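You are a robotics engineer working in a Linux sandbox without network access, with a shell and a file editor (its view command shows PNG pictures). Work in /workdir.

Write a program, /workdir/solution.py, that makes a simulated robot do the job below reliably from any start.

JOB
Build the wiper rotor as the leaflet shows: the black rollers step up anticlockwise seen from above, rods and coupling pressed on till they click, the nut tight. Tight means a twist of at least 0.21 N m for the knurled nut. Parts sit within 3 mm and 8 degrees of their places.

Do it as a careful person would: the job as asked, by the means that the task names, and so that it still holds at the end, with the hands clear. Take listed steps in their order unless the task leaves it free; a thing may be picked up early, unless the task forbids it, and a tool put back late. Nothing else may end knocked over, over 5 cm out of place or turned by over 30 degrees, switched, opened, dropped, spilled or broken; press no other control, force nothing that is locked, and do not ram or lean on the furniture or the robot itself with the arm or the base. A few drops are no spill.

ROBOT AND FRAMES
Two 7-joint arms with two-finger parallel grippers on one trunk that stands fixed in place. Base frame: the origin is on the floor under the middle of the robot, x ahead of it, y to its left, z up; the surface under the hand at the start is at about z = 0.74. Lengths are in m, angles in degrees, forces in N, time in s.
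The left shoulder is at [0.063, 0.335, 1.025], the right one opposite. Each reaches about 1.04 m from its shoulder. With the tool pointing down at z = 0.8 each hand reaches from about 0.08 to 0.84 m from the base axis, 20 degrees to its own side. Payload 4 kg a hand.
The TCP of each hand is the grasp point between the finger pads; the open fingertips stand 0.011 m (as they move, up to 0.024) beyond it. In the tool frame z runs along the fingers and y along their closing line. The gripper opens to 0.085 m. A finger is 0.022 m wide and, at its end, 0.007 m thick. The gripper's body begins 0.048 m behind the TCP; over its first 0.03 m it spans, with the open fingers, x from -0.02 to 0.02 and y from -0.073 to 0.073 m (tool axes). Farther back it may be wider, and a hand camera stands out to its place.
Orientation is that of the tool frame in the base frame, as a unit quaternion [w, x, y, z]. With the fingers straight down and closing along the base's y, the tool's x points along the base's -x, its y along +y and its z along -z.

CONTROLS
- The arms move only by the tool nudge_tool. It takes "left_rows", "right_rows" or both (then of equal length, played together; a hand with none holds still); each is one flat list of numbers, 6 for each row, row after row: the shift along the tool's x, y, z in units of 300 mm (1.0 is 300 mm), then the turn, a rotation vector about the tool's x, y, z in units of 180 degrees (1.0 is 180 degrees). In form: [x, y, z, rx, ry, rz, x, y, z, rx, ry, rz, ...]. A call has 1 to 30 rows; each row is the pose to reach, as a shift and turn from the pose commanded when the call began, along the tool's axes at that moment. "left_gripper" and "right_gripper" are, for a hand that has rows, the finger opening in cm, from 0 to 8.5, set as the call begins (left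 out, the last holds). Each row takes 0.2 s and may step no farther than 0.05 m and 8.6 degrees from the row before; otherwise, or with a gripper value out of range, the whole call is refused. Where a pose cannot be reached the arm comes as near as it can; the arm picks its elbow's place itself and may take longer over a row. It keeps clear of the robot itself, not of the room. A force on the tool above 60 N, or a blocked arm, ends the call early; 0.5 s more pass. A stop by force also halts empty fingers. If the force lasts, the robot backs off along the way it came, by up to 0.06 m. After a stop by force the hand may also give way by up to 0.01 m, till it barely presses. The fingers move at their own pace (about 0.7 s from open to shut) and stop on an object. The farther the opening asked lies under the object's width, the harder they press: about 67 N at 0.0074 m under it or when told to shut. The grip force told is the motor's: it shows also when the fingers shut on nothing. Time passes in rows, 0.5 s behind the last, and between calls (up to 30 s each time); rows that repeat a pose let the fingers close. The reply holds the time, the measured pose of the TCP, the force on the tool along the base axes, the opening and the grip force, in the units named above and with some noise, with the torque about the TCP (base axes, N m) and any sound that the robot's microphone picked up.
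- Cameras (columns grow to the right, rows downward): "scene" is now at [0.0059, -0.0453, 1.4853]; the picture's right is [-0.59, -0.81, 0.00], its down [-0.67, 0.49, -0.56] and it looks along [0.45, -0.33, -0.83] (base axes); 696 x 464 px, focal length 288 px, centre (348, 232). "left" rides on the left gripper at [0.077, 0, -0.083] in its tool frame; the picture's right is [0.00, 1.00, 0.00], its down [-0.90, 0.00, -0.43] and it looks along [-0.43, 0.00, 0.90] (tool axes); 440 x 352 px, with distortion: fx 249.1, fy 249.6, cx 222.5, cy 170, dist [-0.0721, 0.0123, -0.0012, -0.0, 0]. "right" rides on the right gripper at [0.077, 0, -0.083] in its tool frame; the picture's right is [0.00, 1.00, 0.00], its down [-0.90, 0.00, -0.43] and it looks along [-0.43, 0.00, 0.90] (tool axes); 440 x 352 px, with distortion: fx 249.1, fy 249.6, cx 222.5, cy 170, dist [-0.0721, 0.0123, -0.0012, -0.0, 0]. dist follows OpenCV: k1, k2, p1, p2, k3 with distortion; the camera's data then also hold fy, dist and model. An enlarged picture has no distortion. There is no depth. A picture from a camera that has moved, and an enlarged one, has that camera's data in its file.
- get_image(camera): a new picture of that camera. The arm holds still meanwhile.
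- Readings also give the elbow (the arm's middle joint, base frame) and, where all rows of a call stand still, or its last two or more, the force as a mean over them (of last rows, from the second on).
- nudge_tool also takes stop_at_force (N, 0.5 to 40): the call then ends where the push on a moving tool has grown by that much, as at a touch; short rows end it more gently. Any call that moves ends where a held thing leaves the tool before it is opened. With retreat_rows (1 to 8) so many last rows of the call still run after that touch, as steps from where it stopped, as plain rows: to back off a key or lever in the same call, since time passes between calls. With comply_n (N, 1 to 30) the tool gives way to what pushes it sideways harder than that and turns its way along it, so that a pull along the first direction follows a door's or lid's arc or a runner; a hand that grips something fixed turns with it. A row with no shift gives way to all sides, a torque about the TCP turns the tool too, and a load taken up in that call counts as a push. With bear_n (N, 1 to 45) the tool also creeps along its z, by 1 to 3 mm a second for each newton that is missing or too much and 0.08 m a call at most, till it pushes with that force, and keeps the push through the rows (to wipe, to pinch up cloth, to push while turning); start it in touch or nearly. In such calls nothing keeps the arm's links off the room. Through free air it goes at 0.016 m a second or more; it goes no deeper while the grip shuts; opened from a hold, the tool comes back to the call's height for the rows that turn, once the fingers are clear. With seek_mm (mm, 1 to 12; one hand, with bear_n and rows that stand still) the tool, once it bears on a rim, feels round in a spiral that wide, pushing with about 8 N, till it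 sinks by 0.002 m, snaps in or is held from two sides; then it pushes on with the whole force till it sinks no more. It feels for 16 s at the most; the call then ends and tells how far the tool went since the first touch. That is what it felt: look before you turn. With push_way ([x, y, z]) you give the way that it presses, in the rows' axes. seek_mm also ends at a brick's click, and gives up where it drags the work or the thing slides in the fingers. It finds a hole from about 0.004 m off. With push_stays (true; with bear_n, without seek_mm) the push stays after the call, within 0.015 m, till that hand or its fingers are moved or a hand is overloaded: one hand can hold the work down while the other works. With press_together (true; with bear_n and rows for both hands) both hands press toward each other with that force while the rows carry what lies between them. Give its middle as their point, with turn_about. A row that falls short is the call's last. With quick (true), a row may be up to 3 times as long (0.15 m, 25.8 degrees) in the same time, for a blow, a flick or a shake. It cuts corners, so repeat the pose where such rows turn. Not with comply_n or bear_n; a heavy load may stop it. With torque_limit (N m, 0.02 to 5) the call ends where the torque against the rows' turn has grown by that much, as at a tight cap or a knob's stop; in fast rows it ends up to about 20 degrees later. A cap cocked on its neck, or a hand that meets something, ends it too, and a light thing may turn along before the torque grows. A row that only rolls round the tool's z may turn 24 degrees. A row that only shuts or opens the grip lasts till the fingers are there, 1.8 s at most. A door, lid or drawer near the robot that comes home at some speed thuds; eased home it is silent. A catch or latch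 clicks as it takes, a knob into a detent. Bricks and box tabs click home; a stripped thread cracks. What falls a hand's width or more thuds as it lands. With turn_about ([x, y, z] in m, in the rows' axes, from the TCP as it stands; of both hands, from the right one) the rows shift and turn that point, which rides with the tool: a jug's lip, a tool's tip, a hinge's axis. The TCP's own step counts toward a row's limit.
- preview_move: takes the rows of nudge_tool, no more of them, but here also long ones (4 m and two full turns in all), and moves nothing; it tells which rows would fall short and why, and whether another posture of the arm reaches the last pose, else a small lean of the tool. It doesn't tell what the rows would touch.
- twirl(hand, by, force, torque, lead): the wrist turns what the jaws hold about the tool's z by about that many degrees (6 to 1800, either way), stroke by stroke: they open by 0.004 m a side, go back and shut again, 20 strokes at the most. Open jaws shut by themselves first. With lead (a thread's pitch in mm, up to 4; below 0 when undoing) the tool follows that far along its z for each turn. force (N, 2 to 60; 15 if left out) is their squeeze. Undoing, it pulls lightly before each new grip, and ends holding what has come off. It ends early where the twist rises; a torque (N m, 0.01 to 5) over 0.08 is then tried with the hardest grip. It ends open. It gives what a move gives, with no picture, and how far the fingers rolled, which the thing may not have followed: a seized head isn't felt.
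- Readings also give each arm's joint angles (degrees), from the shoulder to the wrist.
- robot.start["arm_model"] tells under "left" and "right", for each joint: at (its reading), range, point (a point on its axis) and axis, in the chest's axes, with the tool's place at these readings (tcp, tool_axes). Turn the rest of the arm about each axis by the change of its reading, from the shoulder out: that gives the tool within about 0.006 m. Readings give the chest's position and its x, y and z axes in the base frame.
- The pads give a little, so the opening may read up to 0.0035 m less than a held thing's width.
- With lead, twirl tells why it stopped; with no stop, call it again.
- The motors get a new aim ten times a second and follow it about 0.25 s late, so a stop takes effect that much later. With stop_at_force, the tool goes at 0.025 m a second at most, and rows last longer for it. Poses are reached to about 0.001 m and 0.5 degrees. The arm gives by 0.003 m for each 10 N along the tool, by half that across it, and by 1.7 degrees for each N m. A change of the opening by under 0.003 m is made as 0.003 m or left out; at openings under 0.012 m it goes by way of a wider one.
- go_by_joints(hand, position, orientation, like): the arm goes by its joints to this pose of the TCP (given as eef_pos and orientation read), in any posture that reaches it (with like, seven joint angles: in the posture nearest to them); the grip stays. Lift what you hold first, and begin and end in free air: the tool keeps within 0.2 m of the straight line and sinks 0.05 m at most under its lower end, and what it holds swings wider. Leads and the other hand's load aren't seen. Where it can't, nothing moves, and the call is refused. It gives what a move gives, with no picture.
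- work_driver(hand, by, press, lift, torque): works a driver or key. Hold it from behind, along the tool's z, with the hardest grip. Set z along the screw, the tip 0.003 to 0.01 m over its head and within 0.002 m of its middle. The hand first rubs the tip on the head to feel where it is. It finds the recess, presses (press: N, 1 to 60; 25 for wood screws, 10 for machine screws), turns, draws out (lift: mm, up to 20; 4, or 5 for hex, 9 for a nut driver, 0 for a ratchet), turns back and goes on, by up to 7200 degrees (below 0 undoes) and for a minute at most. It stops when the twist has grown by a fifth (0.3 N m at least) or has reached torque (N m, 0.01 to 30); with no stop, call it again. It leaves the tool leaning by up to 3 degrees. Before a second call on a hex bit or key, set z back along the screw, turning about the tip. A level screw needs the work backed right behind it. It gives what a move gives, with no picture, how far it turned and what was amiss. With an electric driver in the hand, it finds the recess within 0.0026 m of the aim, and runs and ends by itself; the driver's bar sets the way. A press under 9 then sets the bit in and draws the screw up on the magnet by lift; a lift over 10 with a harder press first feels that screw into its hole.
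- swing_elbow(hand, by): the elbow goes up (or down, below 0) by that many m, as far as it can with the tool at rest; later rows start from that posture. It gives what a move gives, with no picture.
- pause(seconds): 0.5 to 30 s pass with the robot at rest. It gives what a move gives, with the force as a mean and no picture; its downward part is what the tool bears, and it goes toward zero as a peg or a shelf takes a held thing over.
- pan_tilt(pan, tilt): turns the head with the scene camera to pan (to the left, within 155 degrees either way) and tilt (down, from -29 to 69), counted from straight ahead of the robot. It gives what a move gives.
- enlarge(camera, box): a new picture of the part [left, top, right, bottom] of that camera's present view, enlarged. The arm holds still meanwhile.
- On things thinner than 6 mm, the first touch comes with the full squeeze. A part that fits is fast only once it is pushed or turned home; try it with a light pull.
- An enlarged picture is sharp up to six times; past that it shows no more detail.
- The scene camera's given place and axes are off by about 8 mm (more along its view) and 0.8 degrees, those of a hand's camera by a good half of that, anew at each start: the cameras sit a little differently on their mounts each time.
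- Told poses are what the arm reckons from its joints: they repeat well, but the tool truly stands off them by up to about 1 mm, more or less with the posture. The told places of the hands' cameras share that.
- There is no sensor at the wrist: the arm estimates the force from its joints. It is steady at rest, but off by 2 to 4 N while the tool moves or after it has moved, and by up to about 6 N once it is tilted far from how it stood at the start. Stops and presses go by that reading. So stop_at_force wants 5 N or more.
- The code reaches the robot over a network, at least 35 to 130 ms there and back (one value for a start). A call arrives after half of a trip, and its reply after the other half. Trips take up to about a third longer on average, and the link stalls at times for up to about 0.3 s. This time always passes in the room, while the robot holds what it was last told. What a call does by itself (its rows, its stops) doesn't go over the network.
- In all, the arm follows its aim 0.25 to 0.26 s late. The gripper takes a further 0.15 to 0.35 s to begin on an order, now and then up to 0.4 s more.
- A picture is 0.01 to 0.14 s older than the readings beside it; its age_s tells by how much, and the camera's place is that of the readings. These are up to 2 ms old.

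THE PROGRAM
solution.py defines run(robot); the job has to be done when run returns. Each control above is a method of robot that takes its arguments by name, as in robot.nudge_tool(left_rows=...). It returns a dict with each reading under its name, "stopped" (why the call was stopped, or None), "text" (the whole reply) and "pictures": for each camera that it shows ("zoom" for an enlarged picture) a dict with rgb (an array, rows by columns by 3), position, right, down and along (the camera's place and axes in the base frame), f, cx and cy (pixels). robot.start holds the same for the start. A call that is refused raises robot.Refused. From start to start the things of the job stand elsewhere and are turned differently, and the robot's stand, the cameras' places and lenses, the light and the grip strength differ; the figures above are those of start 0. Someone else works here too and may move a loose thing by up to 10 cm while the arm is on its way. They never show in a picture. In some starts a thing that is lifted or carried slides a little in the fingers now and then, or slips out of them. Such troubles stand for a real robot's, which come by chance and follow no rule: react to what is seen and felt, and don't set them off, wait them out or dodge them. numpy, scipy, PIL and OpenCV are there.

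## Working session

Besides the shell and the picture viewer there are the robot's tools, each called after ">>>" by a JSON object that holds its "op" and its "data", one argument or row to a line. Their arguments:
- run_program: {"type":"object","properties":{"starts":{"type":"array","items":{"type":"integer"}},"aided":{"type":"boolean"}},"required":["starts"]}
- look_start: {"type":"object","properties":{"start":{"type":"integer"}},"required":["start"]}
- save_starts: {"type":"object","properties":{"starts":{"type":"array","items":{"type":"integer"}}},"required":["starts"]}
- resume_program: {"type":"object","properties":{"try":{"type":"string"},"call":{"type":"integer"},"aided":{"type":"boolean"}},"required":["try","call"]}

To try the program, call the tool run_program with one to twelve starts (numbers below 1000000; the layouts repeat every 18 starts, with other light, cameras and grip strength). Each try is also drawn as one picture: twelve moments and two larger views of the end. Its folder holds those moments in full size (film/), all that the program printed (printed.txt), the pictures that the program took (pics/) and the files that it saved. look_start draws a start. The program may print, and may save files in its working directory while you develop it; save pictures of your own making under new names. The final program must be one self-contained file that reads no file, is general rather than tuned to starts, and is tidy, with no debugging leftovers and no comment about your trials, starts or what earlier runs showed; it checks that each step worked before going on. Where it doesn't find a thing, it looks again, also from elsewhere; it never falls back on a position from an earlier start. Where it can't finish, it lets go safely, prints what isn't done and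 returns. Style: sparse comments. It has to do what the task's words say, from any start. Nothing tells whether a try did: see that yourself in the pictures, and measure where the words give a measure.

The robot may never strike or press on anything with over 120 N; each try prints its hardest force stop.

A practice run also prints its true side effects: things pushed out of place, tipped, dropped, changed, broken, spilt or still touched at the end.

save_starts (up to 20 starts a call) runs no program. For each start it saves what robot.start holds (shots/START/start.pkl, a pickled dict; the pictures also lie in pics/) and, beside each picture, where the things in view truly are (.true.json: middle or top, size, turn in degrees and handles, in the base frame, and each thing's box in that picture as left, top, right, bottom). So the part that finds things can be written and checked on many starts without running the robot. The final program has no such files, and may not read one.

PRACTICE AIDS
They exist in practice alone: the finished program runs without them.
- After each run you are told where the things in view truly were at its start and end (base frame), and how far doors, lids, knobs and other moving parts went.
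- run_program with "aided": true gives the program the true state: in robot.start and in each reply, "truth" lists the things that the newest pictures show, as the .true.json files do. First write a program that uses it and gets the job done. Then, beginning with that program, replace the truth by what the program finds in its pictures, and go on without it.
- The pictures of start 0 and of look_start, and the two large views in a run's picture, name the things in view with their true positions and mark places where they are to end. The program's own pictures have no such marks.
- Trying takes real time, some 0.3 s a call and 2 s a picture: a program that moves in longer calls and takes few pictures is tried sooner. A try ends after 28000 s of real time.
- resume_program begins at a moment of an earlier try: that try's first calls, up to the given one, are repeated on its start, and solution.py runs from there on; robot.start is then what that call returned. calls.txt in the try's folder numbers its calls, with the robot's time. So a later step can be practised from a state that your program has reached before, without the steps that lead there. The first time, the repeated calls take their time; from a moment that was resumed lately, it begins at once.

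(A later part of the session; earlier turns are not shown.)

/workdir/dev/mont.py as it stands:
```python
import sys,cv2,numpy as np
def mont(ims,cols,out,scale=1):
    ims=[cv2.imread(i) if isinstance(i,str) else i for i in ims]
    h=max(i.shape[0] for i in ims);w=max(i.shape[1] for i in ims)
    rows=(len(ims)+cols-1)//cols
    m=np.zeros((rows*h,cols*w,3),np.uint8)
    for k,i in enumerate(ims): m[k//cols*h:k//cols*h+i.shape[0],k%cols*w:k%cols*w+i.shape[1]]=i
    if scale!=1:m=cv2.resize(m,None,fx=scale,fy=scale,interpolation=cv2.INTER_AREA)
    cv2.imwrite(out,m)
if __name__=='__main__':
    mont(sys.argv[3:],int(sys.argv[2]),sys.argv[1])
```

View /workdir/pics/a.png

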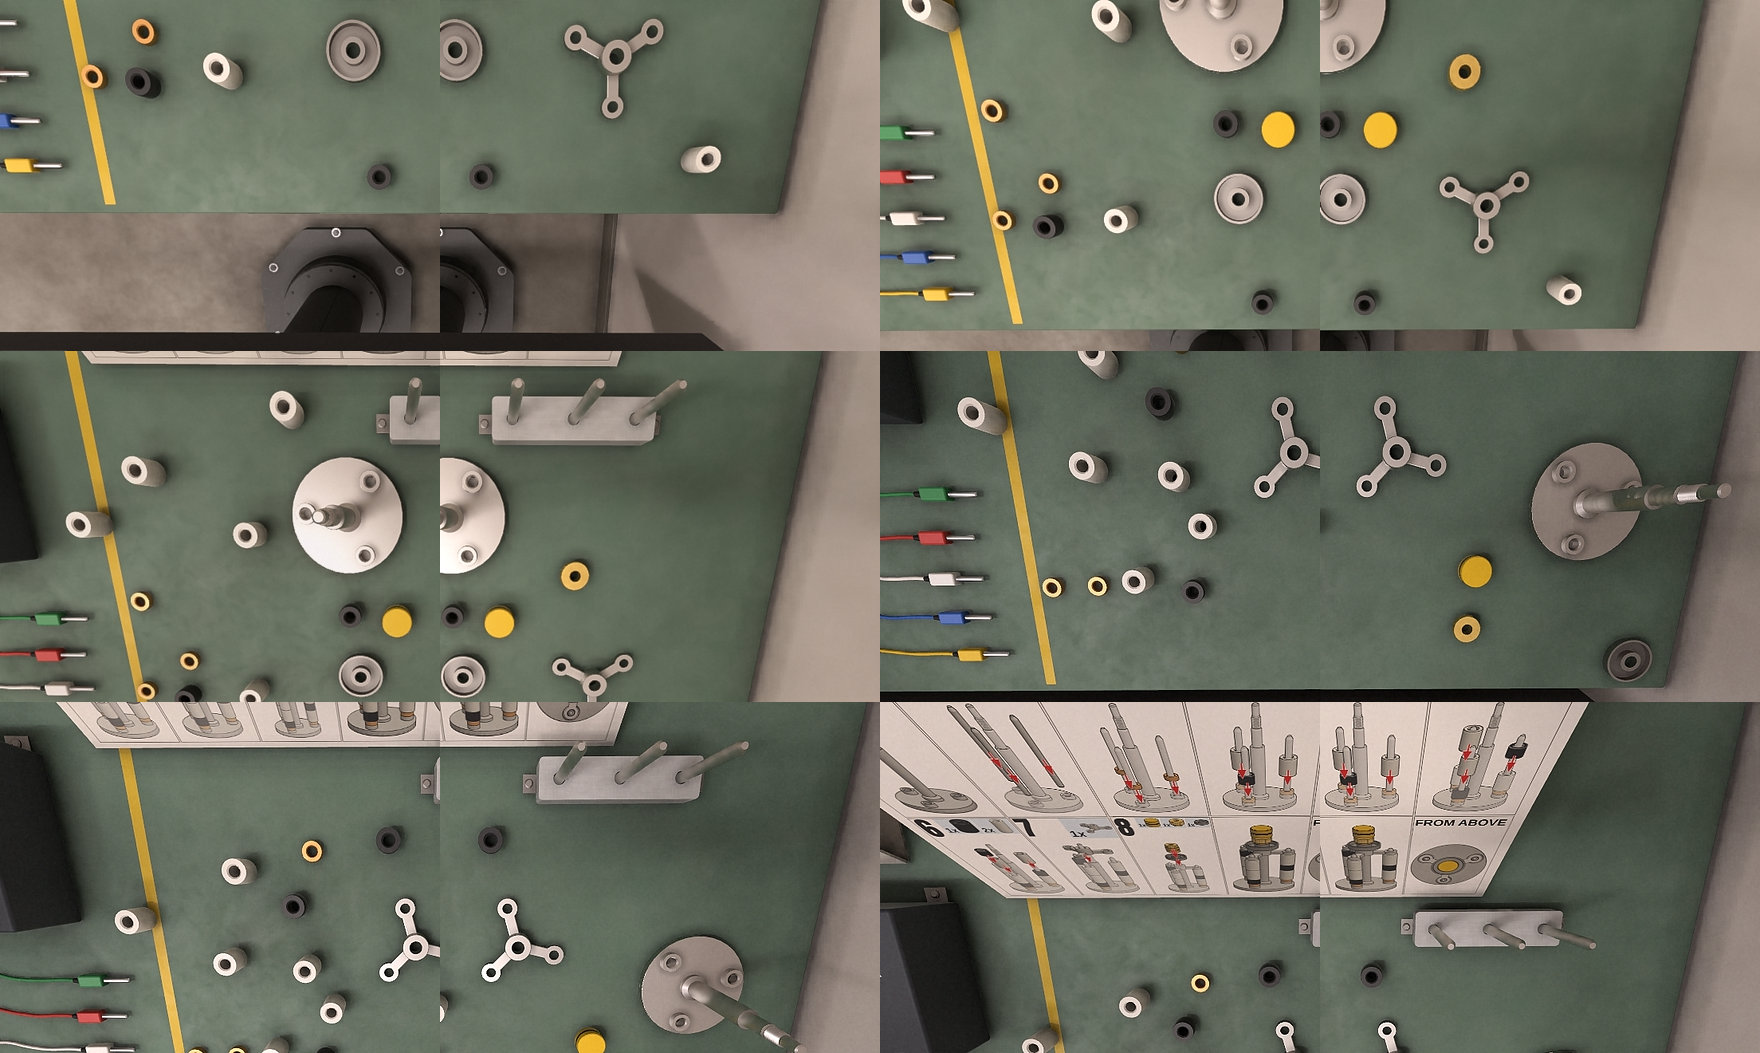

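```bash
cd /workdir; ls -la . src dev runs; cat src/a_geom.py
```

```text
.:
total 64
drwxr-xr-x  8 agent agent  4096 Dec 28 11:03 .
drwxr-xr-x 22 root  root   4096 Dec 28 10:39 ..
drwxr-xr-x  2 agent agent  4096 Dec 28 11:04 dev
drwxr-xr-x  2 agent agent  4096 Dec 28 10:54 pics
drwxr-xr-x 13 agent agent  4096 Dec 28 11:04 runs
drwxr-xr-x 20 agent agent  4096 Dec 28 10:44 shots
-rw-r--r--  1 agent agent 26012 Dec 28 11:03 solution.py
drwxr-xr-x  2 agent agent  4096 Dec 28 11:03 src
drwxr-xr-x  3 agent agent  4096 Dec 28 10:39 start0

dev:
total 64
drwxr-xr-x 2 agent agent 4096 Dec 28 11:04 .
drwxr-xr-x 8 agent agent 4096 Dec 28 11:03 ..
-rw-r--r-- 1 agent agent 1781 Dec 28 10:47 base.py
-rw-r--r-- 1 agent agent  176 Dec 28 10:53 cal4.npy
-rw-r--r-- 1 agent agent 1713 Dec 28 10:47 e1.py
-rw-r--r-- 1 agent agent 2564 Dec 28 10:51 e2.py
-rw-r--r-- 1 agent agent  764 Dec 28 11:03 e3.py
-rw-r--r-- 1 agent agent 1313 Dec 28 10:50 kin.py
-rw-r--r-- 1 agent agent  760 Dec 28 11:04 load.py
-rw-r--r-- 1 agent agent  546 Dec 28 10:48 mont.py
-rw-r--r-- 1 agent agent 1248 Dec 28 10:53 t1.py
-rw-r--r-- 1 agent agent 1724 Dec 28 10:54 t2.py
-rw-r--r-- 1 agent agent 1293 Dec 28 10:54 t3.py
-rw-r--r-- 1 agent agent 1839 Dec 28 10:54 t4.py
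-rw-r--r-- 1 agent agent 1606 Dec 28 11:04 t5.py
-rw-r--r-- 1 agent agent 3417 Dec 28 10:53 v0.py

runs:
total 52
drwxr-xr-x 13 agent agent 4096 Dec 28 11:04 .
drwxr-xr-x  8 agent agent 4096 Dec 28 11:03 ..
drwxr-xr-x  4 agent agent 4096 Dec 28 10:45 002_start1
drwxr-xr-x  4 agent agent 4096 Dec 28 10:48 003_start4
drwxr-xr-x  4 agent agent 4096 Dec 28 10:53 004_start4
drwxr-xr-x  4 agent agent 4096 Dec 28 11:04 005_start0
drwxr-xr-x  4 agent agent 4096 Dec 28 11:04 005_start1
drwxr-xr-x  4 agent agent 4096 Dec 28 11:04 005_start12
drwxr-xr-x  4 agent agent 4096 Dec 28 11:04 005_start13
drwxr-xr-x  4 agent agent 4096 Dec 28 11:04 005_start17
drwxr-xr-x  4 agent agent 4096 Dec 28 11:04 005_start2
drwxr-xr-x  4 agent agent 4096 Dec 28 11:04 005_start5
drwxr-xr-x  4 agent agent 4096 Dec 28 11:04 005_start8

src:
total 36
drwxr-xr-x 2 agent agent  4096 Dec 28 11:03 .
drwxr-xr-x 8 agent agent  4096 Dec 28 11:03 ..
-rw-r--r-- 1 agent agent  7544 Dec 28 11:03 a_geom.py
-rw-r--r-- 1 agent agent 10257 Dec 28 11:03 b_vision.py
-rw-r--r-- 1 agent agent  7447 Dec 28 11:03 c_hand.py
"""Builds the wiper rotor with the right arm, guided by its hand camera.

Lengths are in mm and angles in degrees; the robot's own units appear only in Hand.
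"""
import cv2
import numpy as np
from scipy.spatial.transform import Rotation

UP = np.array([0.0, 0.0, 1.0])
BENCH = 740.0


class Trouble(Exception):
    """A step did not work; it may be tried again."""


class GiveUp(Exception):
    """The job cannot be carried on."""


def vec(*values):
    return np.array(values, float)


def norm(v):
    return float(np.linalg.norm(v))


def wrap(angle, period=360.0):
    return (angle + period / 2) % period - period / 2


def bearing(v):
    return float(np.degrees(np.arctan2(v[1], v[0])))


def heading(angle):
    return vec(np.cos(np.radians(angle)), np.sin(np.radians(angle)), 0)


def turn(v):
    return Rotation.from_rotvec(v, degrees=True).as_matrix()


def turn_of(R):
    return Rotation.from_matrix(R).as_rotvec(degrees=True)


def tool_axes(yaw, tilt=0.0):
    """Fingers down and leaning towards yaw by tilt; the camera is on the side opposite to yaw."""
    return turn(UP * yaw) @ turn([0, -tilt, 0]) @ np.diag([-1.0, 1.0, -1.0])


class Pose:
    def __init__(self, p=(0, 0, 0), R=np.eye(3)):
        self.p, self.R = np.array(p, float), R

    def __call__(self, points):
        return np.asarray(points) @ self.R.T + self.p

    def __mul__(self, other):
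        return Pose(self(other.p), self.R @ other.R)

    def inverse(self):
        return Pose(-self.p @ self.R, self.R.T)

    def local(self, points):
        return (np.asarray(points) - self.p) @ self.R

    def shifted(self, d):
        return Pose(self.p + d, self.R)

    def varied(self, x):
        return Pose(self.p + self.R @ x[:3], self.R @ turn(x[3:]))

    @property
    def yaw(self):
        return bearing(self.R[:, 0])

    @property
    def lean(self):
        return float(np.degrees(np.arccos(np.clip(self.R[2, 2], -1, 1))))


def upright(p, yaw=0.0):
    return Pose(p, turn(UP * yaw))


def circle(x, y, z, r, n):
    a = np.linspace(0, 2 * np.pi, n, endpoint=False)
    out = np.stack([np.cos(a), np.sin(a), 0 * a], 1)
    return vec(x, y, z) + r * out, np.cross(UP, out)


def segment(a, b, step):
    a, b = vec(*a), vec(*b)
    t = np.linspace(0, 1, max(2, int(norm(b - a) / step) + 1))[:, None]
    return a + t * (b - a), (b - a) / norm(b - a) + 0 * t


class Shape:
    """Circular rims (x, y, z, r), upright cylinders (x, y, z0, z1, r) and straight edges.

    Walls show their sides as edges; cores only hide what is behind them.
    """

    def __init__(self, rims=(), walls=(), cores=(), lines=()):
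        self.rims, self.walls, self.cores, self.lines = list(rims), list(walls), list(cores), list(lines)

    def __add__(self, other):
        return Shape(self.rims + other.rims, self.walls + other.walls,
                     self.cores + other.cores, self.lines + other.lines)

    def at(self, x, y, z):
        def move(cylinders):
            return [(a + x, b + y, z0 + z, z1 + z, r) for a, b, z0, z1, r in cylinders]
        return Shape([(a + x, b + y, c + z, r) for a, b, c, r in self.rims], move(self.walls), move(self.cores),
                     [(vec(*a) + (x, y, z), vec(*b) + (x, y, z)) for a, b in self.lines])

    def solid(self):
        return Shape(cores=self.walls + self.cores)

    def hides(self, points, eye):
        hidden = np.zeros(len(points), bool)
        d = eye - points
        d[np.abs(d[:, 2]) < 1e-6, 2] = 1e-6
        for x, y, z0, z1, r in self.walls + self.cores:
            ends = np.clip((vec(z0 + 0.3, z1 - 0.3) - points[:, 2:]) / d[:, 2:], 0, 1)
            t0, t1 = ends.min(1), ends.max(1)
            o = points[:, :2] - (x, y)
            t = np.clip(-(o * d[:, :2]).sum(1) / ((d[:, :2] ** 2).sum(1) + 1e-9), t0, t1)
            hidden |= (np.linalg.norm(o + t[:, None] * d[:, :2], axis=1) < r - 0.3) & (t1 > t0)
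        return hidden

    def outline(self, eye):
        """The edge points seen from eye, and the edges' directions."""
        curves = [circle(*rim, int(np.clip(4 * rim[3], 24, 120))) for rim in self.rims]
        curves += [segment(a, b, 2.5) for a, b in self.lines]
        for x, y, z0, z1, r in self.walls:
            d = eye[:2] - (x, y)
            half = np.degrees(np.arccos(min(1.0, r / max(norm(d), 1e-6))))
            for side in (-1, 1):
                foot = vec(x, y, 0) + r * heading(bearing(d) + side * half)
                curves.append(segment(foot + UP * (z0 + 1), foot + UP * (z1 - 1), 2.5))
        points, along = np.vstack([c[0] for c in curves]), np.vstack([c[1] for c in curves])
        seen = ~self.hides(points, eye)
        return points[seen], along[seen]

    def cloud(self):
        """Points on the surface, for keeping clear of it."""
        out = []
        for x, y, z0, z1, r in self.walls + self.cores:
            for z in np.linspace(z0, z1, int((z1 - z0) / 9) + 2):
                out.append(circle(x, y, z, r, int(np.clip(r, 6, 40)))[0])
        return np.vstack(out)


def sleeve(height, radius, bore):
    return Shape([(0, 0, height, radius - 0.5), (0, 0, height, bore), (0, 0, 0.3, radius)],
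                 [(0, 0, 0, height, radius)])


PITCH_RADIUS = 44.0
SOCKETS = [PITCH_RADIUS * heading(120 * k) for k in range(3)]
SOCKET_TOP = 20.0
SHOULDER = 124.0
SHAFT_TOP = 192.0
ROD_FOOT = 3.0
RACK_TOP = 30.0
RACK_SLOTS = [vec(0, y, 0) for y in (60, 0, -60)]


def spider_shape():
    shape = Shape([(0, 0, 20, 14.3), (0, 0, 20, 7.25)], cores=[(0, 0, 0, 20, 15)])
    for s in SOCKETS:
        side = np.cross(UP, s) * 5.5 / PITCH_RADIUS
        shape += Shape([(s[0], s[1], 8, 11), (s[0], s[1], 8, 5.6)], cores=[(s[0], s[1], 0, 8, 11)],
                       lines=[(0.4 * s + k * side + 8 * UP, 0.75 * s + k * side + 8 * UP) for k in (-1, 1)])
    return shape


class Kind:
    def __init__(self, label, count, height, width, shape, face, pinch):
        self.label, self.count, self.height, self.width, self.shape = label, count, height, width, shape
        self.face = face      # radius of a circle on the top face, where its colour is read
        self.pinch = pinch    # height of the fingertips over its foot


ROD = Kind('guide rod', 3, 135, 10, Shape([(0, 0, 135, 2.5), (0, 0, 0.5, 5)], [(0, 0, 0, 129, 5)],
                                          [(0, 0, 129, 135, 3)]), 1, 103)
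RING = Kind('thrust ring', 3, 9, 22, Shape([(0, 0, 9, 10.5), (0, 0, 9, 6.5)], cores=[(0, 0, 0, 9, 11)]), 8.5, 2)
BLACK = Kind('black roller', 3, 20, 26, sleeve(20, 13, 7.5), 10, 5)
WHITE = Kind('white roller', 6, 36, 26, sleeve(36, 13, 7.5), 10, 14)
SPIDER = Kind('top spider', 1, 20, 30, spider_shape(), 11, 10)
DISH = Kind('distributor dish', 1, 14, 54, Shape([(0, 0, 12, 27), (0, 0, 12, 24.4), (0, 0, 14, 12), (0, 0, 14, 7.25)],
                                                 cores=[(0, 0, 0, 12, 27), (0, 0, 0, 14, 12)]), 9.6, 2.5)
NUT = Kind('knurled nut', 1, 17, 32, Shape([(0, 0, 17, 15.3), (0, 0, 17, 6.25)], cores=[(0, 0, 0, 17, 16)]), 11, 4)
COUPLING = Kind('coupling', 1, 23, 34, Shape([(0, 0, 22, 17), (0, 0, 0.3, 17)], [(0, 0, 0, 22, 17)]), 10, 6)
LOOSE = [RING, BLACK, WHITE, SPIDER, DISH, NUT, COUPLING]

DISC = Shape([(0, 0, 12, 60)], cores=[(0, 0, 0, 12, 60)])
SHAFT = Shape(cores=[(0, 0, 12, 20, 15), (0, 0, 20, SHOULDER, 10.3), (0, 0, SHOULDER, 156, 7.3),
                     (0, 0, 156, 174, 6.3), (0, 0, 174, SHAFT_TOP, 5)])
RACK = Shape(lines=[((x, -75, RACK_TOP), (x, 75, RACK_TOP)) for x in (-19, 19)]
             + [((-15, y, RACK_TOP), (15, y, RACK_TOP)) for y in (-79.5, 79.5)])
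```

```bash
cd /workdir; cat src/b_vision.py src/c_hand.py; cat dev/load.py dev/e3.py
```

```text
# ---------------------------------------------------------------- seeing

MOUNT = Pose((76.7, 0, -83.0), np.stack([vec(0, 1, 0), vec(-0.9026, 0, -0.4305), vec(-0.4305, 0, 0.9026)], 1))
FRAME = (440, 352)
LENS_F, LENS_CENTRE = 249.3, vec(222.5, 170)


def sample(image, uv, how=cv2.INTER_LINEAR):
    return cv2.remap(image, uv.astype(np.float32), None, how, borderMode=cv2.BORDER_CONSTANT)


def edge_field(log_image, valid=None):
    """Edge directions as doubled angles, near unit length at every clear edge."""
    gx = cv2.Sobel(log_image, cv2.CV_32F, 1, 0) / 8
    gy = cv2.Sobel(log_image, cv2.CV_32F, 0, 1) / 8
    field = np.dstack([(gx * gx - gy * gy).sum(2), (2 * gx * gy).sum(2)])
    power = np.linalg.norm(field, axis=2)
    floor = 12 * np.median(power if valid is None else power[valid]) + 2e-4
    field /= (power + floor)[..., None]
    return field if valid is None else field * valid[..., None]


def doubled(normals):
    return np.stack([normals[:, 0] ** 2 - normals[:, 1] ** 2, 2 * normals[:, 0] * normals[:, 1]], 1)


class View:
    """An undistorted picture from the hand camera."""

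    def __init__(self, picture, trim):
        axes = np.stack([picture['right'], picture['down'], picture['along']], 1)
        self.told = Pose(1000 * np.asarray(picture['position']), Rotation.from_matrix(axes).as_matrix())
        self.tool = self.told * MOUNT.inverse()
        self.eye = self.told.varied(trim)
        self.f, self.centre = picture['f'], vec(picture['cx'], picture['cy']) - 0.5
        self.rgb = np.ascontiguousarray(picture['rgb'][..., :3])
        self.log = cv2.GaussianBlur(np.log(self.rgb.astype(np.float32) + 20), (0, 0), 0.8)
        self.field = edge_field(self.log)
        self.noise = float(np.median(np.linalg.norm(np.diff(self.log, axis=1), axis=2)))
        self.boxes = np.zeros((0, 2, 3))

    def pixel(self, points):
        d = self.eye.local(points)
        return d[..., :2] / np.maximum(d[..., 2:], 1.0) * self.f + self.centre

    def ground(self, uv, z):
        uv = np.asarray(uv, float)
        d = np.concatenate([(uv - self.centre) / self.f, np.ones(uv.shape[:-1] + (1,))], -1) @ self.eye.R.T
        return self.eye.p + d * (z - self.eye.p[2]) / np.minimum(d[..., 2:], -0.2)

    def scale(self, point):
        return self.f / max(self.eye.local(point)[2], 1.0)

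    def shows(self, points, margin=4):
        """Which points are in the picture and not behind the gripper."""
        uv = self.pixel(points)
        inside = (uv > margin).all(-1) & (uv < vec(*self.rgb.shape[1::-1]) - margin).all(-1)
        eye = self.tool.local(self.eye.p)
        d = self.tool.local(points) - eye + 1e-9
        for low, high in self.boxes:
            a, b = (low - eye) / d, (high - eye) / d
            enter, leave = np.minimum(a, b).max(-1), np.maximum(a, b).min(-1)
            inside &= ~((enter < leave) & (enter < 1) & (leave > 0))
        return inside

    def outline(self, shape, pose, screens=()):
        points, along = shape.outline(pose.local(self.eye.p))
        seen = self.shows(pose(points))
        for other, where in screens:
            seen &= ~other.hides(where.local(pose(points)), where.local(self.eye.p))
        return points[seen], along[seen]

    def normals(self, pose, points, along):
        uv = self.pixel(pose(points))
        t = self.pixel(pose(points + 0.1 * along)) - uv
        t /= np.linalg.norm(t, axis=1)[:, None] + 1e-12
        return uv, t[:, ::-1] * (1, -1)

    def edges(self, pose, points, along, reach):
        """The nearest clear edge across each outline point: its pixel, the normal and a weight."""
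        uv, n = self.normals(pose, points, along)
        if not len(uv):
            return uv, n, np.zeros(0)
        k = np.arange(-np.ceil(reach) - 1.5, np.ceil(reach) + 1.6, 0.5)
        line = uv[:, None] + n[:, None] * k[:, None]
        profile = sum(sample(self.log, line + a * n[:, None, ::-1] * (1, -1), cv2.INTER_CUBIC) for a in (-1.5, 0, 1.5)) / 3
        g, k = np.linalg.norm(profile[:, 2:] - profile[:, :-2], axis=2), k[1:-1]
        least = max(0.025, 2.2 * self.noise)
        peak = (g[:, 1:-1] >= g[:, 2:]) & (g[:, 1:-1] > g[:, :-2]) & (g[:, 1:-1] > least) & (g[:, 1:-1] < 3)
        merit = peak * np.sqrt(g[:, 1:-1]) * np.exp(-0.5 * (k[1:-1] / reach) ** 2)
        i, j = np.arange(len(uv)), merit.argmax(1) + 1
        a, b, c = g[i, j - 1], g[i, j], g[i, j + 1]
        found = merit.max(1) > 0
        offset = found * (k[j] + 0.25 * np.clip((a - c) / np.minimum(a - 2 * b + c, -1e-9), -2, 2))
        return uv + n * offset[:, None], n, found * np.minimum(1, b / (3 * least))

    def support(self, shape, pose, screens=(), slack=0.5):
        """The share of the visible outline that has an edge within slack."""
        points, along = self.outline(shape, pose, screens)
        if len(points) < 10:
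            return 0.0
        limit = max(1.0, slack * self.scale(pose(points.mean(0))))
        uv, n, w = self.edges(pose, points, along, limit)
        aligned = (sample(self.field, uv[None])[0] * doubled(n)).sum(1) > 0.1
        return float(np.mean((w > 0) & aligned & (np.linalg.norm(uv - self.pixel(pose(points)), axis=1) < limit)))

    def search(self, shape, poses, shifts, step, screens=()):
        """The best match among the poses, each tried with all the shifts."""
        field = cv2.GaussianBlur(self.field, (0, 0), max(0.5, 0.4 * step * self.scale(poses[0].p)))
        best, merit = poses[0], -np.inf
        for pose in poses:
            points, along = self.outline(shape, pose, screens)
            if len(points) < 10:
                continue
            n = doubled(self.normals(pose, points, along)[1])
            score = (sample(field, self.pixel(pose(points)[None] + shifts[:, None])) * n).sum(2).mean(1)
            if score.max() > merit:
                best, merit = pose.shifted(shifts[score.argmax()]), score.max()
        return best

    def colour(self, points):
        """The median colour of those points that can be seen."""
        points = points[self.shows(points, 1)]
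        if len(points) < 3:
            return None
        return np.median(sample(self.rgb, self.pixel(points)[None])[0], axis=0)


def grid(a, b, reach_a, reach_b, step):
    i, j = np.meshgrid(np.arange(-(reach_a // step), reach_a // step + 1), np.arange(-(reach_b // step), reach_b // step + 1))
    return step * (i.reshape(-1, 1) * vec(*a) + j.reshape(-1, 1) * vec(*b))


def level_grid(reach, step):
    return grid((1, 0, 0), (0, 1, 0), reach, reach, step)


def fit(views, shape, pose, spread, reach=2.0, screens=(), trim=None, trim_spread=None, prior=None):
    """Settles the pose on the edges in the views; spread is how far each of its six numbers may go from prior.

    With trim, the camera's mounting error is fitted too and returned as well.
    """
    prior = prior or pose
    sigma = np.maximum(np.concatenate([spread, [] if trim is None else trim_spread]), 1e-3)
    start = prior.inverse() * pose
    x = np.concatenate([start.p, turn_of(start.R), [] if trim is None else trim])

    def place(x):
        if trim is not None:
            for view in views:
                view.eye = view.told.varied(x[6:])
        return prior.varied(x[:6])

    def project(x):
        now = place(x)
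        return np.vstack([view.pixel(now(points)) for view, (points, _) in zip(views, outlines)])

    widest = max(2.0, reach * views[0].scale(pose.p))
    for pixels in np.geomspace(widest, 1.5, 5):
        now = place(x)
        outlines = [view.outline(shape, now, screens) for view in views]
        uv, n, w = map(np.concatenate, zip(*[view.edges(now, *o, pixels) for view, o in zip(views, outlines)]))
        if w.sum() < 5:
            break
        base = project(x)
        J = np.stack([((project(x + 0.01 * e) - base) * n).sum(1) * 100 for e in np.eye(len(x))], 1) * sigma
        r0, step, soft = ((base - uv) * n).sum(1), np.zeros(len(x)), max(0.5, pixels / 3)
        for _ in range(4):
            weight = 0.1 * w / (soft ** 2 + (r0 + J @ step) ** 2)
            step = -np.linalg.solve(J.T @ (J * weight[:, None]) + np.eye(len(x)), J.T @ (weight * r0) + x / sigma)
        x = x + sigma * step
    return place(x) if trim is None else (place(x), x[6:])


class TopView:
    """A picture redrawn as from straight above, true to scale (1 px = 1 mm) at one height."""

    def __init__(self, view, z):
        h, w = view.rgb.shape[:2]
        corners = view.ground([(0, 0), (w, 0), (0, h), (w, h)], z)
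        low = np.maximum(corners.min(0), view.eye.p - 480)
        high = np.minimum(corners.max(0), view.eye.p + 480)
        x, y = np.meshgrid(np.arange(low[0], high[0]), np.arange(low[1], high[1]))
        self.points = np.dstack([x, y, z + 0 * x])
        self.valid = np.repeat(np.repeat(view.shows(self.points[::4, ::4]), 4, 0), 4, 1)[:x.shape[0], :x.shape[1]]
        self.valid = cv2.erode(self.valid.astype(np.uint8), np.ones((5, 5), np.uint8)) > 0
        blur = 0.5 * view.scale(view.ground((w / 2, h / 2), z))
        source = cv2.GaussianBlur(view.log, (0, 0), blur) if blur > 0.6 else view.log
        self.field = edge_field(sample(source, view.pixel(self.points)), self.valid if self.valid.any() else None)

    def match(self, points, along, least):
        """Places where the outline, seen from above, matches at least that well."""
        half = int(np.abs(points[:, :2]).max()) + 3
        kernel = np.zeros((2 * half + 1, 2 * half + 1, 2), np.float32)
        cell = np.round(points[:, :2]).astype(int) + half
        np.add.at(kernel, (cell[:, 1], cell[:, 0]), -doubled(along) / len(points))
        score = sum(cv2.filter2D(self.field[..., c], -1, kernel[..., c], borderType=cv2.BORDER_CONSTANT) for c in (0, 1))
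        peaks = np.argwhere((score > least) & (score >= cv2.dilate(score, np.ones((13, 13), np.uint8))))
        return [(float(score[i, j]), self.points[i, j]) for i, j in peaks]


def flat_outline(shape, z):
    """The shape's edges at about that height, closely sampled."""
    curves = [circle(*rim, int(8 * rim[3])) for rim in shape.rims if abs(rim[2] - z) < 1]
    curves += [segment(a, b, 1) for a, b in shape.lines if abs(a[2] - z) < 1]
    return np.vstack([c[0] for c in curves]), np.vstack([c[1] for c in curves])


# ---------------------------------------------------------------- moving

SHOULDERS = {'right': vec(60, -330, 1025), 'left': vec(60, 330, 1025)}
UPPER_ARM, FOREARM, WRIST_TO_TCP = 420.8, 314.3, 309.5
PALM = -48.0


def tip_reach(opening):
    """How far the fingertips stand beyond the TCP."""
    return float(np.interp(opening, [0, 26, 42, 54, 70, 85], [24, 23.2, 21.6, 19.7, 16, 11]))


def gripper_boxes(opening):
    half, tip = opening / 2, tip_reach(opening)
    boxes = [((-14, -42, -105), (14, 42, PALM)), ((-38, -38, -300), (38, 38, -104)),
             ((-57, -21, -129), (-30, 21, -87)), ((63, -17, -123), (103, 17, -86)),
             ((30, -8, -134), (70, 8, -107)), ((30, -46, -170), (86, 46, -137))]
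    finger = [((-11, half, tip - 38), (11, half + 7.5, tip)), ((-9, half + 7, tip - 42), (9, half + 13.5, tip - 6)),
              ((-14.5, half, tip - 47), (14.5, half + 16, tip - 38)), ((-14.5, half, tip - 60), (14.5, half + 37, tip - 46)),
              ((-20, min(half, 14), -90), (20, half + 15, tip - 60)), ((-12, 40, -98), (12, max(70, half + 40), tip - 66))]
    for (x0, y0, z0), (x1, y1, z1) in finger:
        boxes += [((x0, y0, z0), (x1, y1, z1)), ((x0, -y1, z0), (x1, -y0, z1))]
    return np.array(boxes, float)


def posture(tool):
    """With the elbow up: shoulder-to-wrist distance, the wrist's bend and its roll (joint 7)."""
    d = tool.p - WRIST_TO_TCP * tool.R[:, 2] - SHOULDERS['right']
    span = norm(d)
    inner = np.arccos(np.clip((span ** 2 + FOREARM ** 2 - UPPER_ARM ** 2) / (2 * span * FOREARM), -1, 1))
    pitch = np.arcsin(d[2] / span) - inner
    forearm = np.cos(pitch) * heading(bearing(d)) + np.sin(pitch) * UP
    hinge = tool.R.T @ np.cross(forearm, tool.R[:, 2])
    bend = np.degrees(np.arccos(np.clip(forearm @ tool.R[:, 2], -1, 1)))
    swivel = np.degrees(np.arccos(np.clip(tool.R @ hinge @ heading(bearing(d) + 90) / (norm(hinge) + 1e-9), -1, 1)))
    return span, bend, float(np.degrees(np.arctan2(hinge[0], -hinge[1]))), swivel


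class Chain:
    """The arm's joints, from the robot's own model."""

    def __init__(self, start, side):
        model, chest = start['arm_model'][side], 1000 * vec(*start['chest position'])
        self.at, self.axes = vec(*model['at']), np.array(model['axis'])
        self.points = 1000 * np.array(model['point']) + chest
        self.tool = Pose(1000 * vec(*model['tcp']) + chest, Rotation.from_matrix(np.array(model['tool_axes']).T).as_matrix())

    def forward(self, angles):
        pose, points, axes = Pose(), [], []
        for point, axis, angle in zip(self.points, self.axes, angles - self.at):
            points.append(pose(point))
            axes.append(pose.R @ axis)
            R = turn(axis * angle)
            pose = pose * Pose(point - R @ point, R)
        return pose * self.tool, np.array(points), np.array(axes)

    def solve(self, goal):
        """Joint angles for a pose, with the elbow up."""
        angles = vec(bearing(goal.p - self.points[0]), 25, 0, 85, 0, 70, posture(goal)[2])
        free = [0, 1, 3, 4, 5, 6]
        for _ in range(40):
            tool, points, axes = self.forward(angles)
            error = np.r_[goal.p - tool.p, 300 * np.radians(turn_of(goal.R @ tool.R.T))]
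            J = np.vstack([np.cross(axes, tool.p - points).T, 300 * axes.T])[:, free]
            step = np.degrees(np.linalg.solve(J.T @ J + 100 * np.eye(6), J.T @ error))
            angles[free] += step * min(1, 15 / (np.abs(step).max() + 1e-9))
        return angles


def eased(poses, pace=1.0):
    """Rows along a path of closely spaced poses, starting and ending gently."""
    costs = [max(norm(b.p - a.p) / 45, norm(turn_of(a.R.T @ b.R)) / 7.8, 1e-6) for a, b in zip(poses, poses[1:])]
    marks = np.r_[0, np.cumsum(costs)] / pace
    count = int(np.ceil(max(1.35 * marks[-1], min(3, 8 * marks[-1]), 1)))
    speed = np.minimum(1, np.minimum(np.arange(count) + 0.8, count - np.arange(count) - 0.2) / (0.25 * count))
    rows = []
    for mark in np.cumsum(speed) / speed.sum() * marks[-1]:
        i = min(np.searchsorted(marks, mark), len(poses) - 1)
        a, b, t = poses[i - 1], poses[i], (mark - marks[i - 1]) / (marks[i] - marks[i - 1])
        rows.append(Pose(a.p + t * (b.p - a.p), a.R @ turn(t * turn_of(a.R.T @ b.R))))
    return rows


class Hand:
    def __init__(self, robot, side):
        self.robot, self.side = robot, side
        self.bias = np.zeros(3)
        self.trim = np.zeros(6)
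        self.read(robot.start)

    def read(self, reply):
        w, x, y, z = reply[self.side + '_orientation']
        self.reply = reply
        self.tool = Pose(1000 * vec(*reply[self.side + '_eef_pos']) + self.bias, Rotation.from_quat([x, y, z, w]).as_matrix())
        self.opening = 1000 * reply[self.side + '_opening']
        self.force = vec(*reply[self.side + '_force'])
        self.torque = vec(*reply[self.side + '_ft_torque'])
        self.joints = vec(*reply[self.side + '_joint angles'])
        return reply['stopped']

    def play(self, rows, grip=None, **options):
        """Goes through the poses, one a row; returns why it was stopped, or None."""
        if grip is not None:
            options[self.side + '_gripper'] = float(np.clip(grip, 0, 85)) / 10
        origin = self.tool
        while rows:
            numbers, count = [], 0
            for pose in rows[:30]:
                step = origin.inverse() * pose
                if count and norm(turn_of(step.R)) > 160:
                    break
                numbers += [float(v) for v in np.r_[step.p / 300, turn_of(step.R) / 180]]
                count += 1
            stopped = self.read(self.robot.nudge_tool(**{self.side + '_rows': numbers}, **options))
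            if stopped:
                return stopped
            origin, rows = rows[count - 1], rows[count:]
        return None

    def go(self, goal, pace=1.0, rest=0, **options):
        return self.play(eased([self.tool, goal], pace) + [goal] * rest, **options)

    def grip(self, opening):
        rows = 2 + int(abs(opening - self.opening) / 25)
        return self.play([self.tool] * rows, grip=opening)

    def jump(self, goal, like):
        x, y, z, w = Rotation.from_matrix(goal.R).as_quat()
        return self.read(self.robot.go_by_joints(
            hand=self.side, position=[float(v) for v in (goal.p - self.bias) / 1000],
            orientation=[float(v) for v in (w, x, y, z)], like=[float(v) for v in like]))

    def snap(self, box):
        view = View(self.robot.enlarge(camera=self.side, box=[int(round(v)) for v in box])['pictures']['zoom'], self.trim)
        view.boxes = gripper_boxes(self.opening)[[0] + list(range(6, 18))]
        self.bias = self.bias + view.tool.p - self.tool.p
        self.tool = view.tool
        return view

    def look(self, points, margin=10.0):
        """An enlarged picture that holds the points, with margin round them."""
        d = (self.tool * MOUNT.varied(self.trim)).local(np.atleast_2d(points))
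        depth = np.maximum(d[:, 2:], 30)
        uv = d[:, :2] / depth
        uv = LENS_CENTRE + LENS_F * uv / (1 + 0.06 * np.minimum((uv ** 2).sum(1, keepdims=True), 1))
        pad = margin * LENS_F / depth
        low, high = np.clip((uv - pad).min(0), 0, FRAME), np.clip((uv + pad).max(0), 0, FRAME)
        size = vec(*FRAME) * np.clip(((high - low) / FRAME).max(), 0.2, 1)
        low = np.clip((low + high - size) / 2, 0, FRAME - size)
        return self.snap([*low, *(low + size)])

import glob,pickle,json,sys,time
for _f in sorted(glob.glob('/workdir/src/*.py')): exec(open(_f).read())
sys.path.insert(0,'/workdir/dev')
from mont import mont
np.set_printoptions(precision=2,suppress=True,linewidth=200)
def truth(s):
    th={}
    for c in ['scene','left','right']:
        for t in json.load(open(f'/workdir/shots/{s%18}/pics/000_{c}.true.json'))['things']: th[(t['name'],tuple(t['centre']))]=t
    return list(th.values())
def draw(v,items,k=1):
    im=cv2.resize(v.rgb[...,::-1],None,fx=k,fy=k,interpolation=cv2.INTER_CUBIC)
    for shape,pose in items:
        X,_=v.outline(shape,pose)
        for u in (v.pixel(pose(X))+.5)*k-.5:
            cv2.circle(im,tuple(np.round(u*16).astype(int)),10,(0,0,255),-1,cv2.LINE_AA,4)
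    return im
import pickle
def run(robot):
    L=Hand(robot,'left');H=Hand(robot,'right');C=Chain(robot.start,'right')
    L.go(Pose([400,400,1120],tool_axes(-35)))
    print('left',L.joints,L.reply['left_elbow'])
    home=Pose([430,-170,1120],tool_axes(190,-8));q=C.solve(home)
    path=np.array([C.forward(H.joints+t*(q-H.joints))[0].p for t in np.linspace(0,1,20)]);print(H.joints,q,path.min(0),path.max(0))
    print(H.jump(home,q),H.joints,posture(H.tool))
    pics=[]
    for x in (320,470,620):
        H.go(Pose([x,-170,1120],tool_axes(180,-8)))
        for box in ([0,0,250,200],[190,0,440,200]):
            r=robot.enlarge(camera='right',box=box);pics.append(r['pictures']['zoom'])
        print(H.joints,posture(H.tool))
    pickle.dump(pics,open('pics.pkl','wb'))
```

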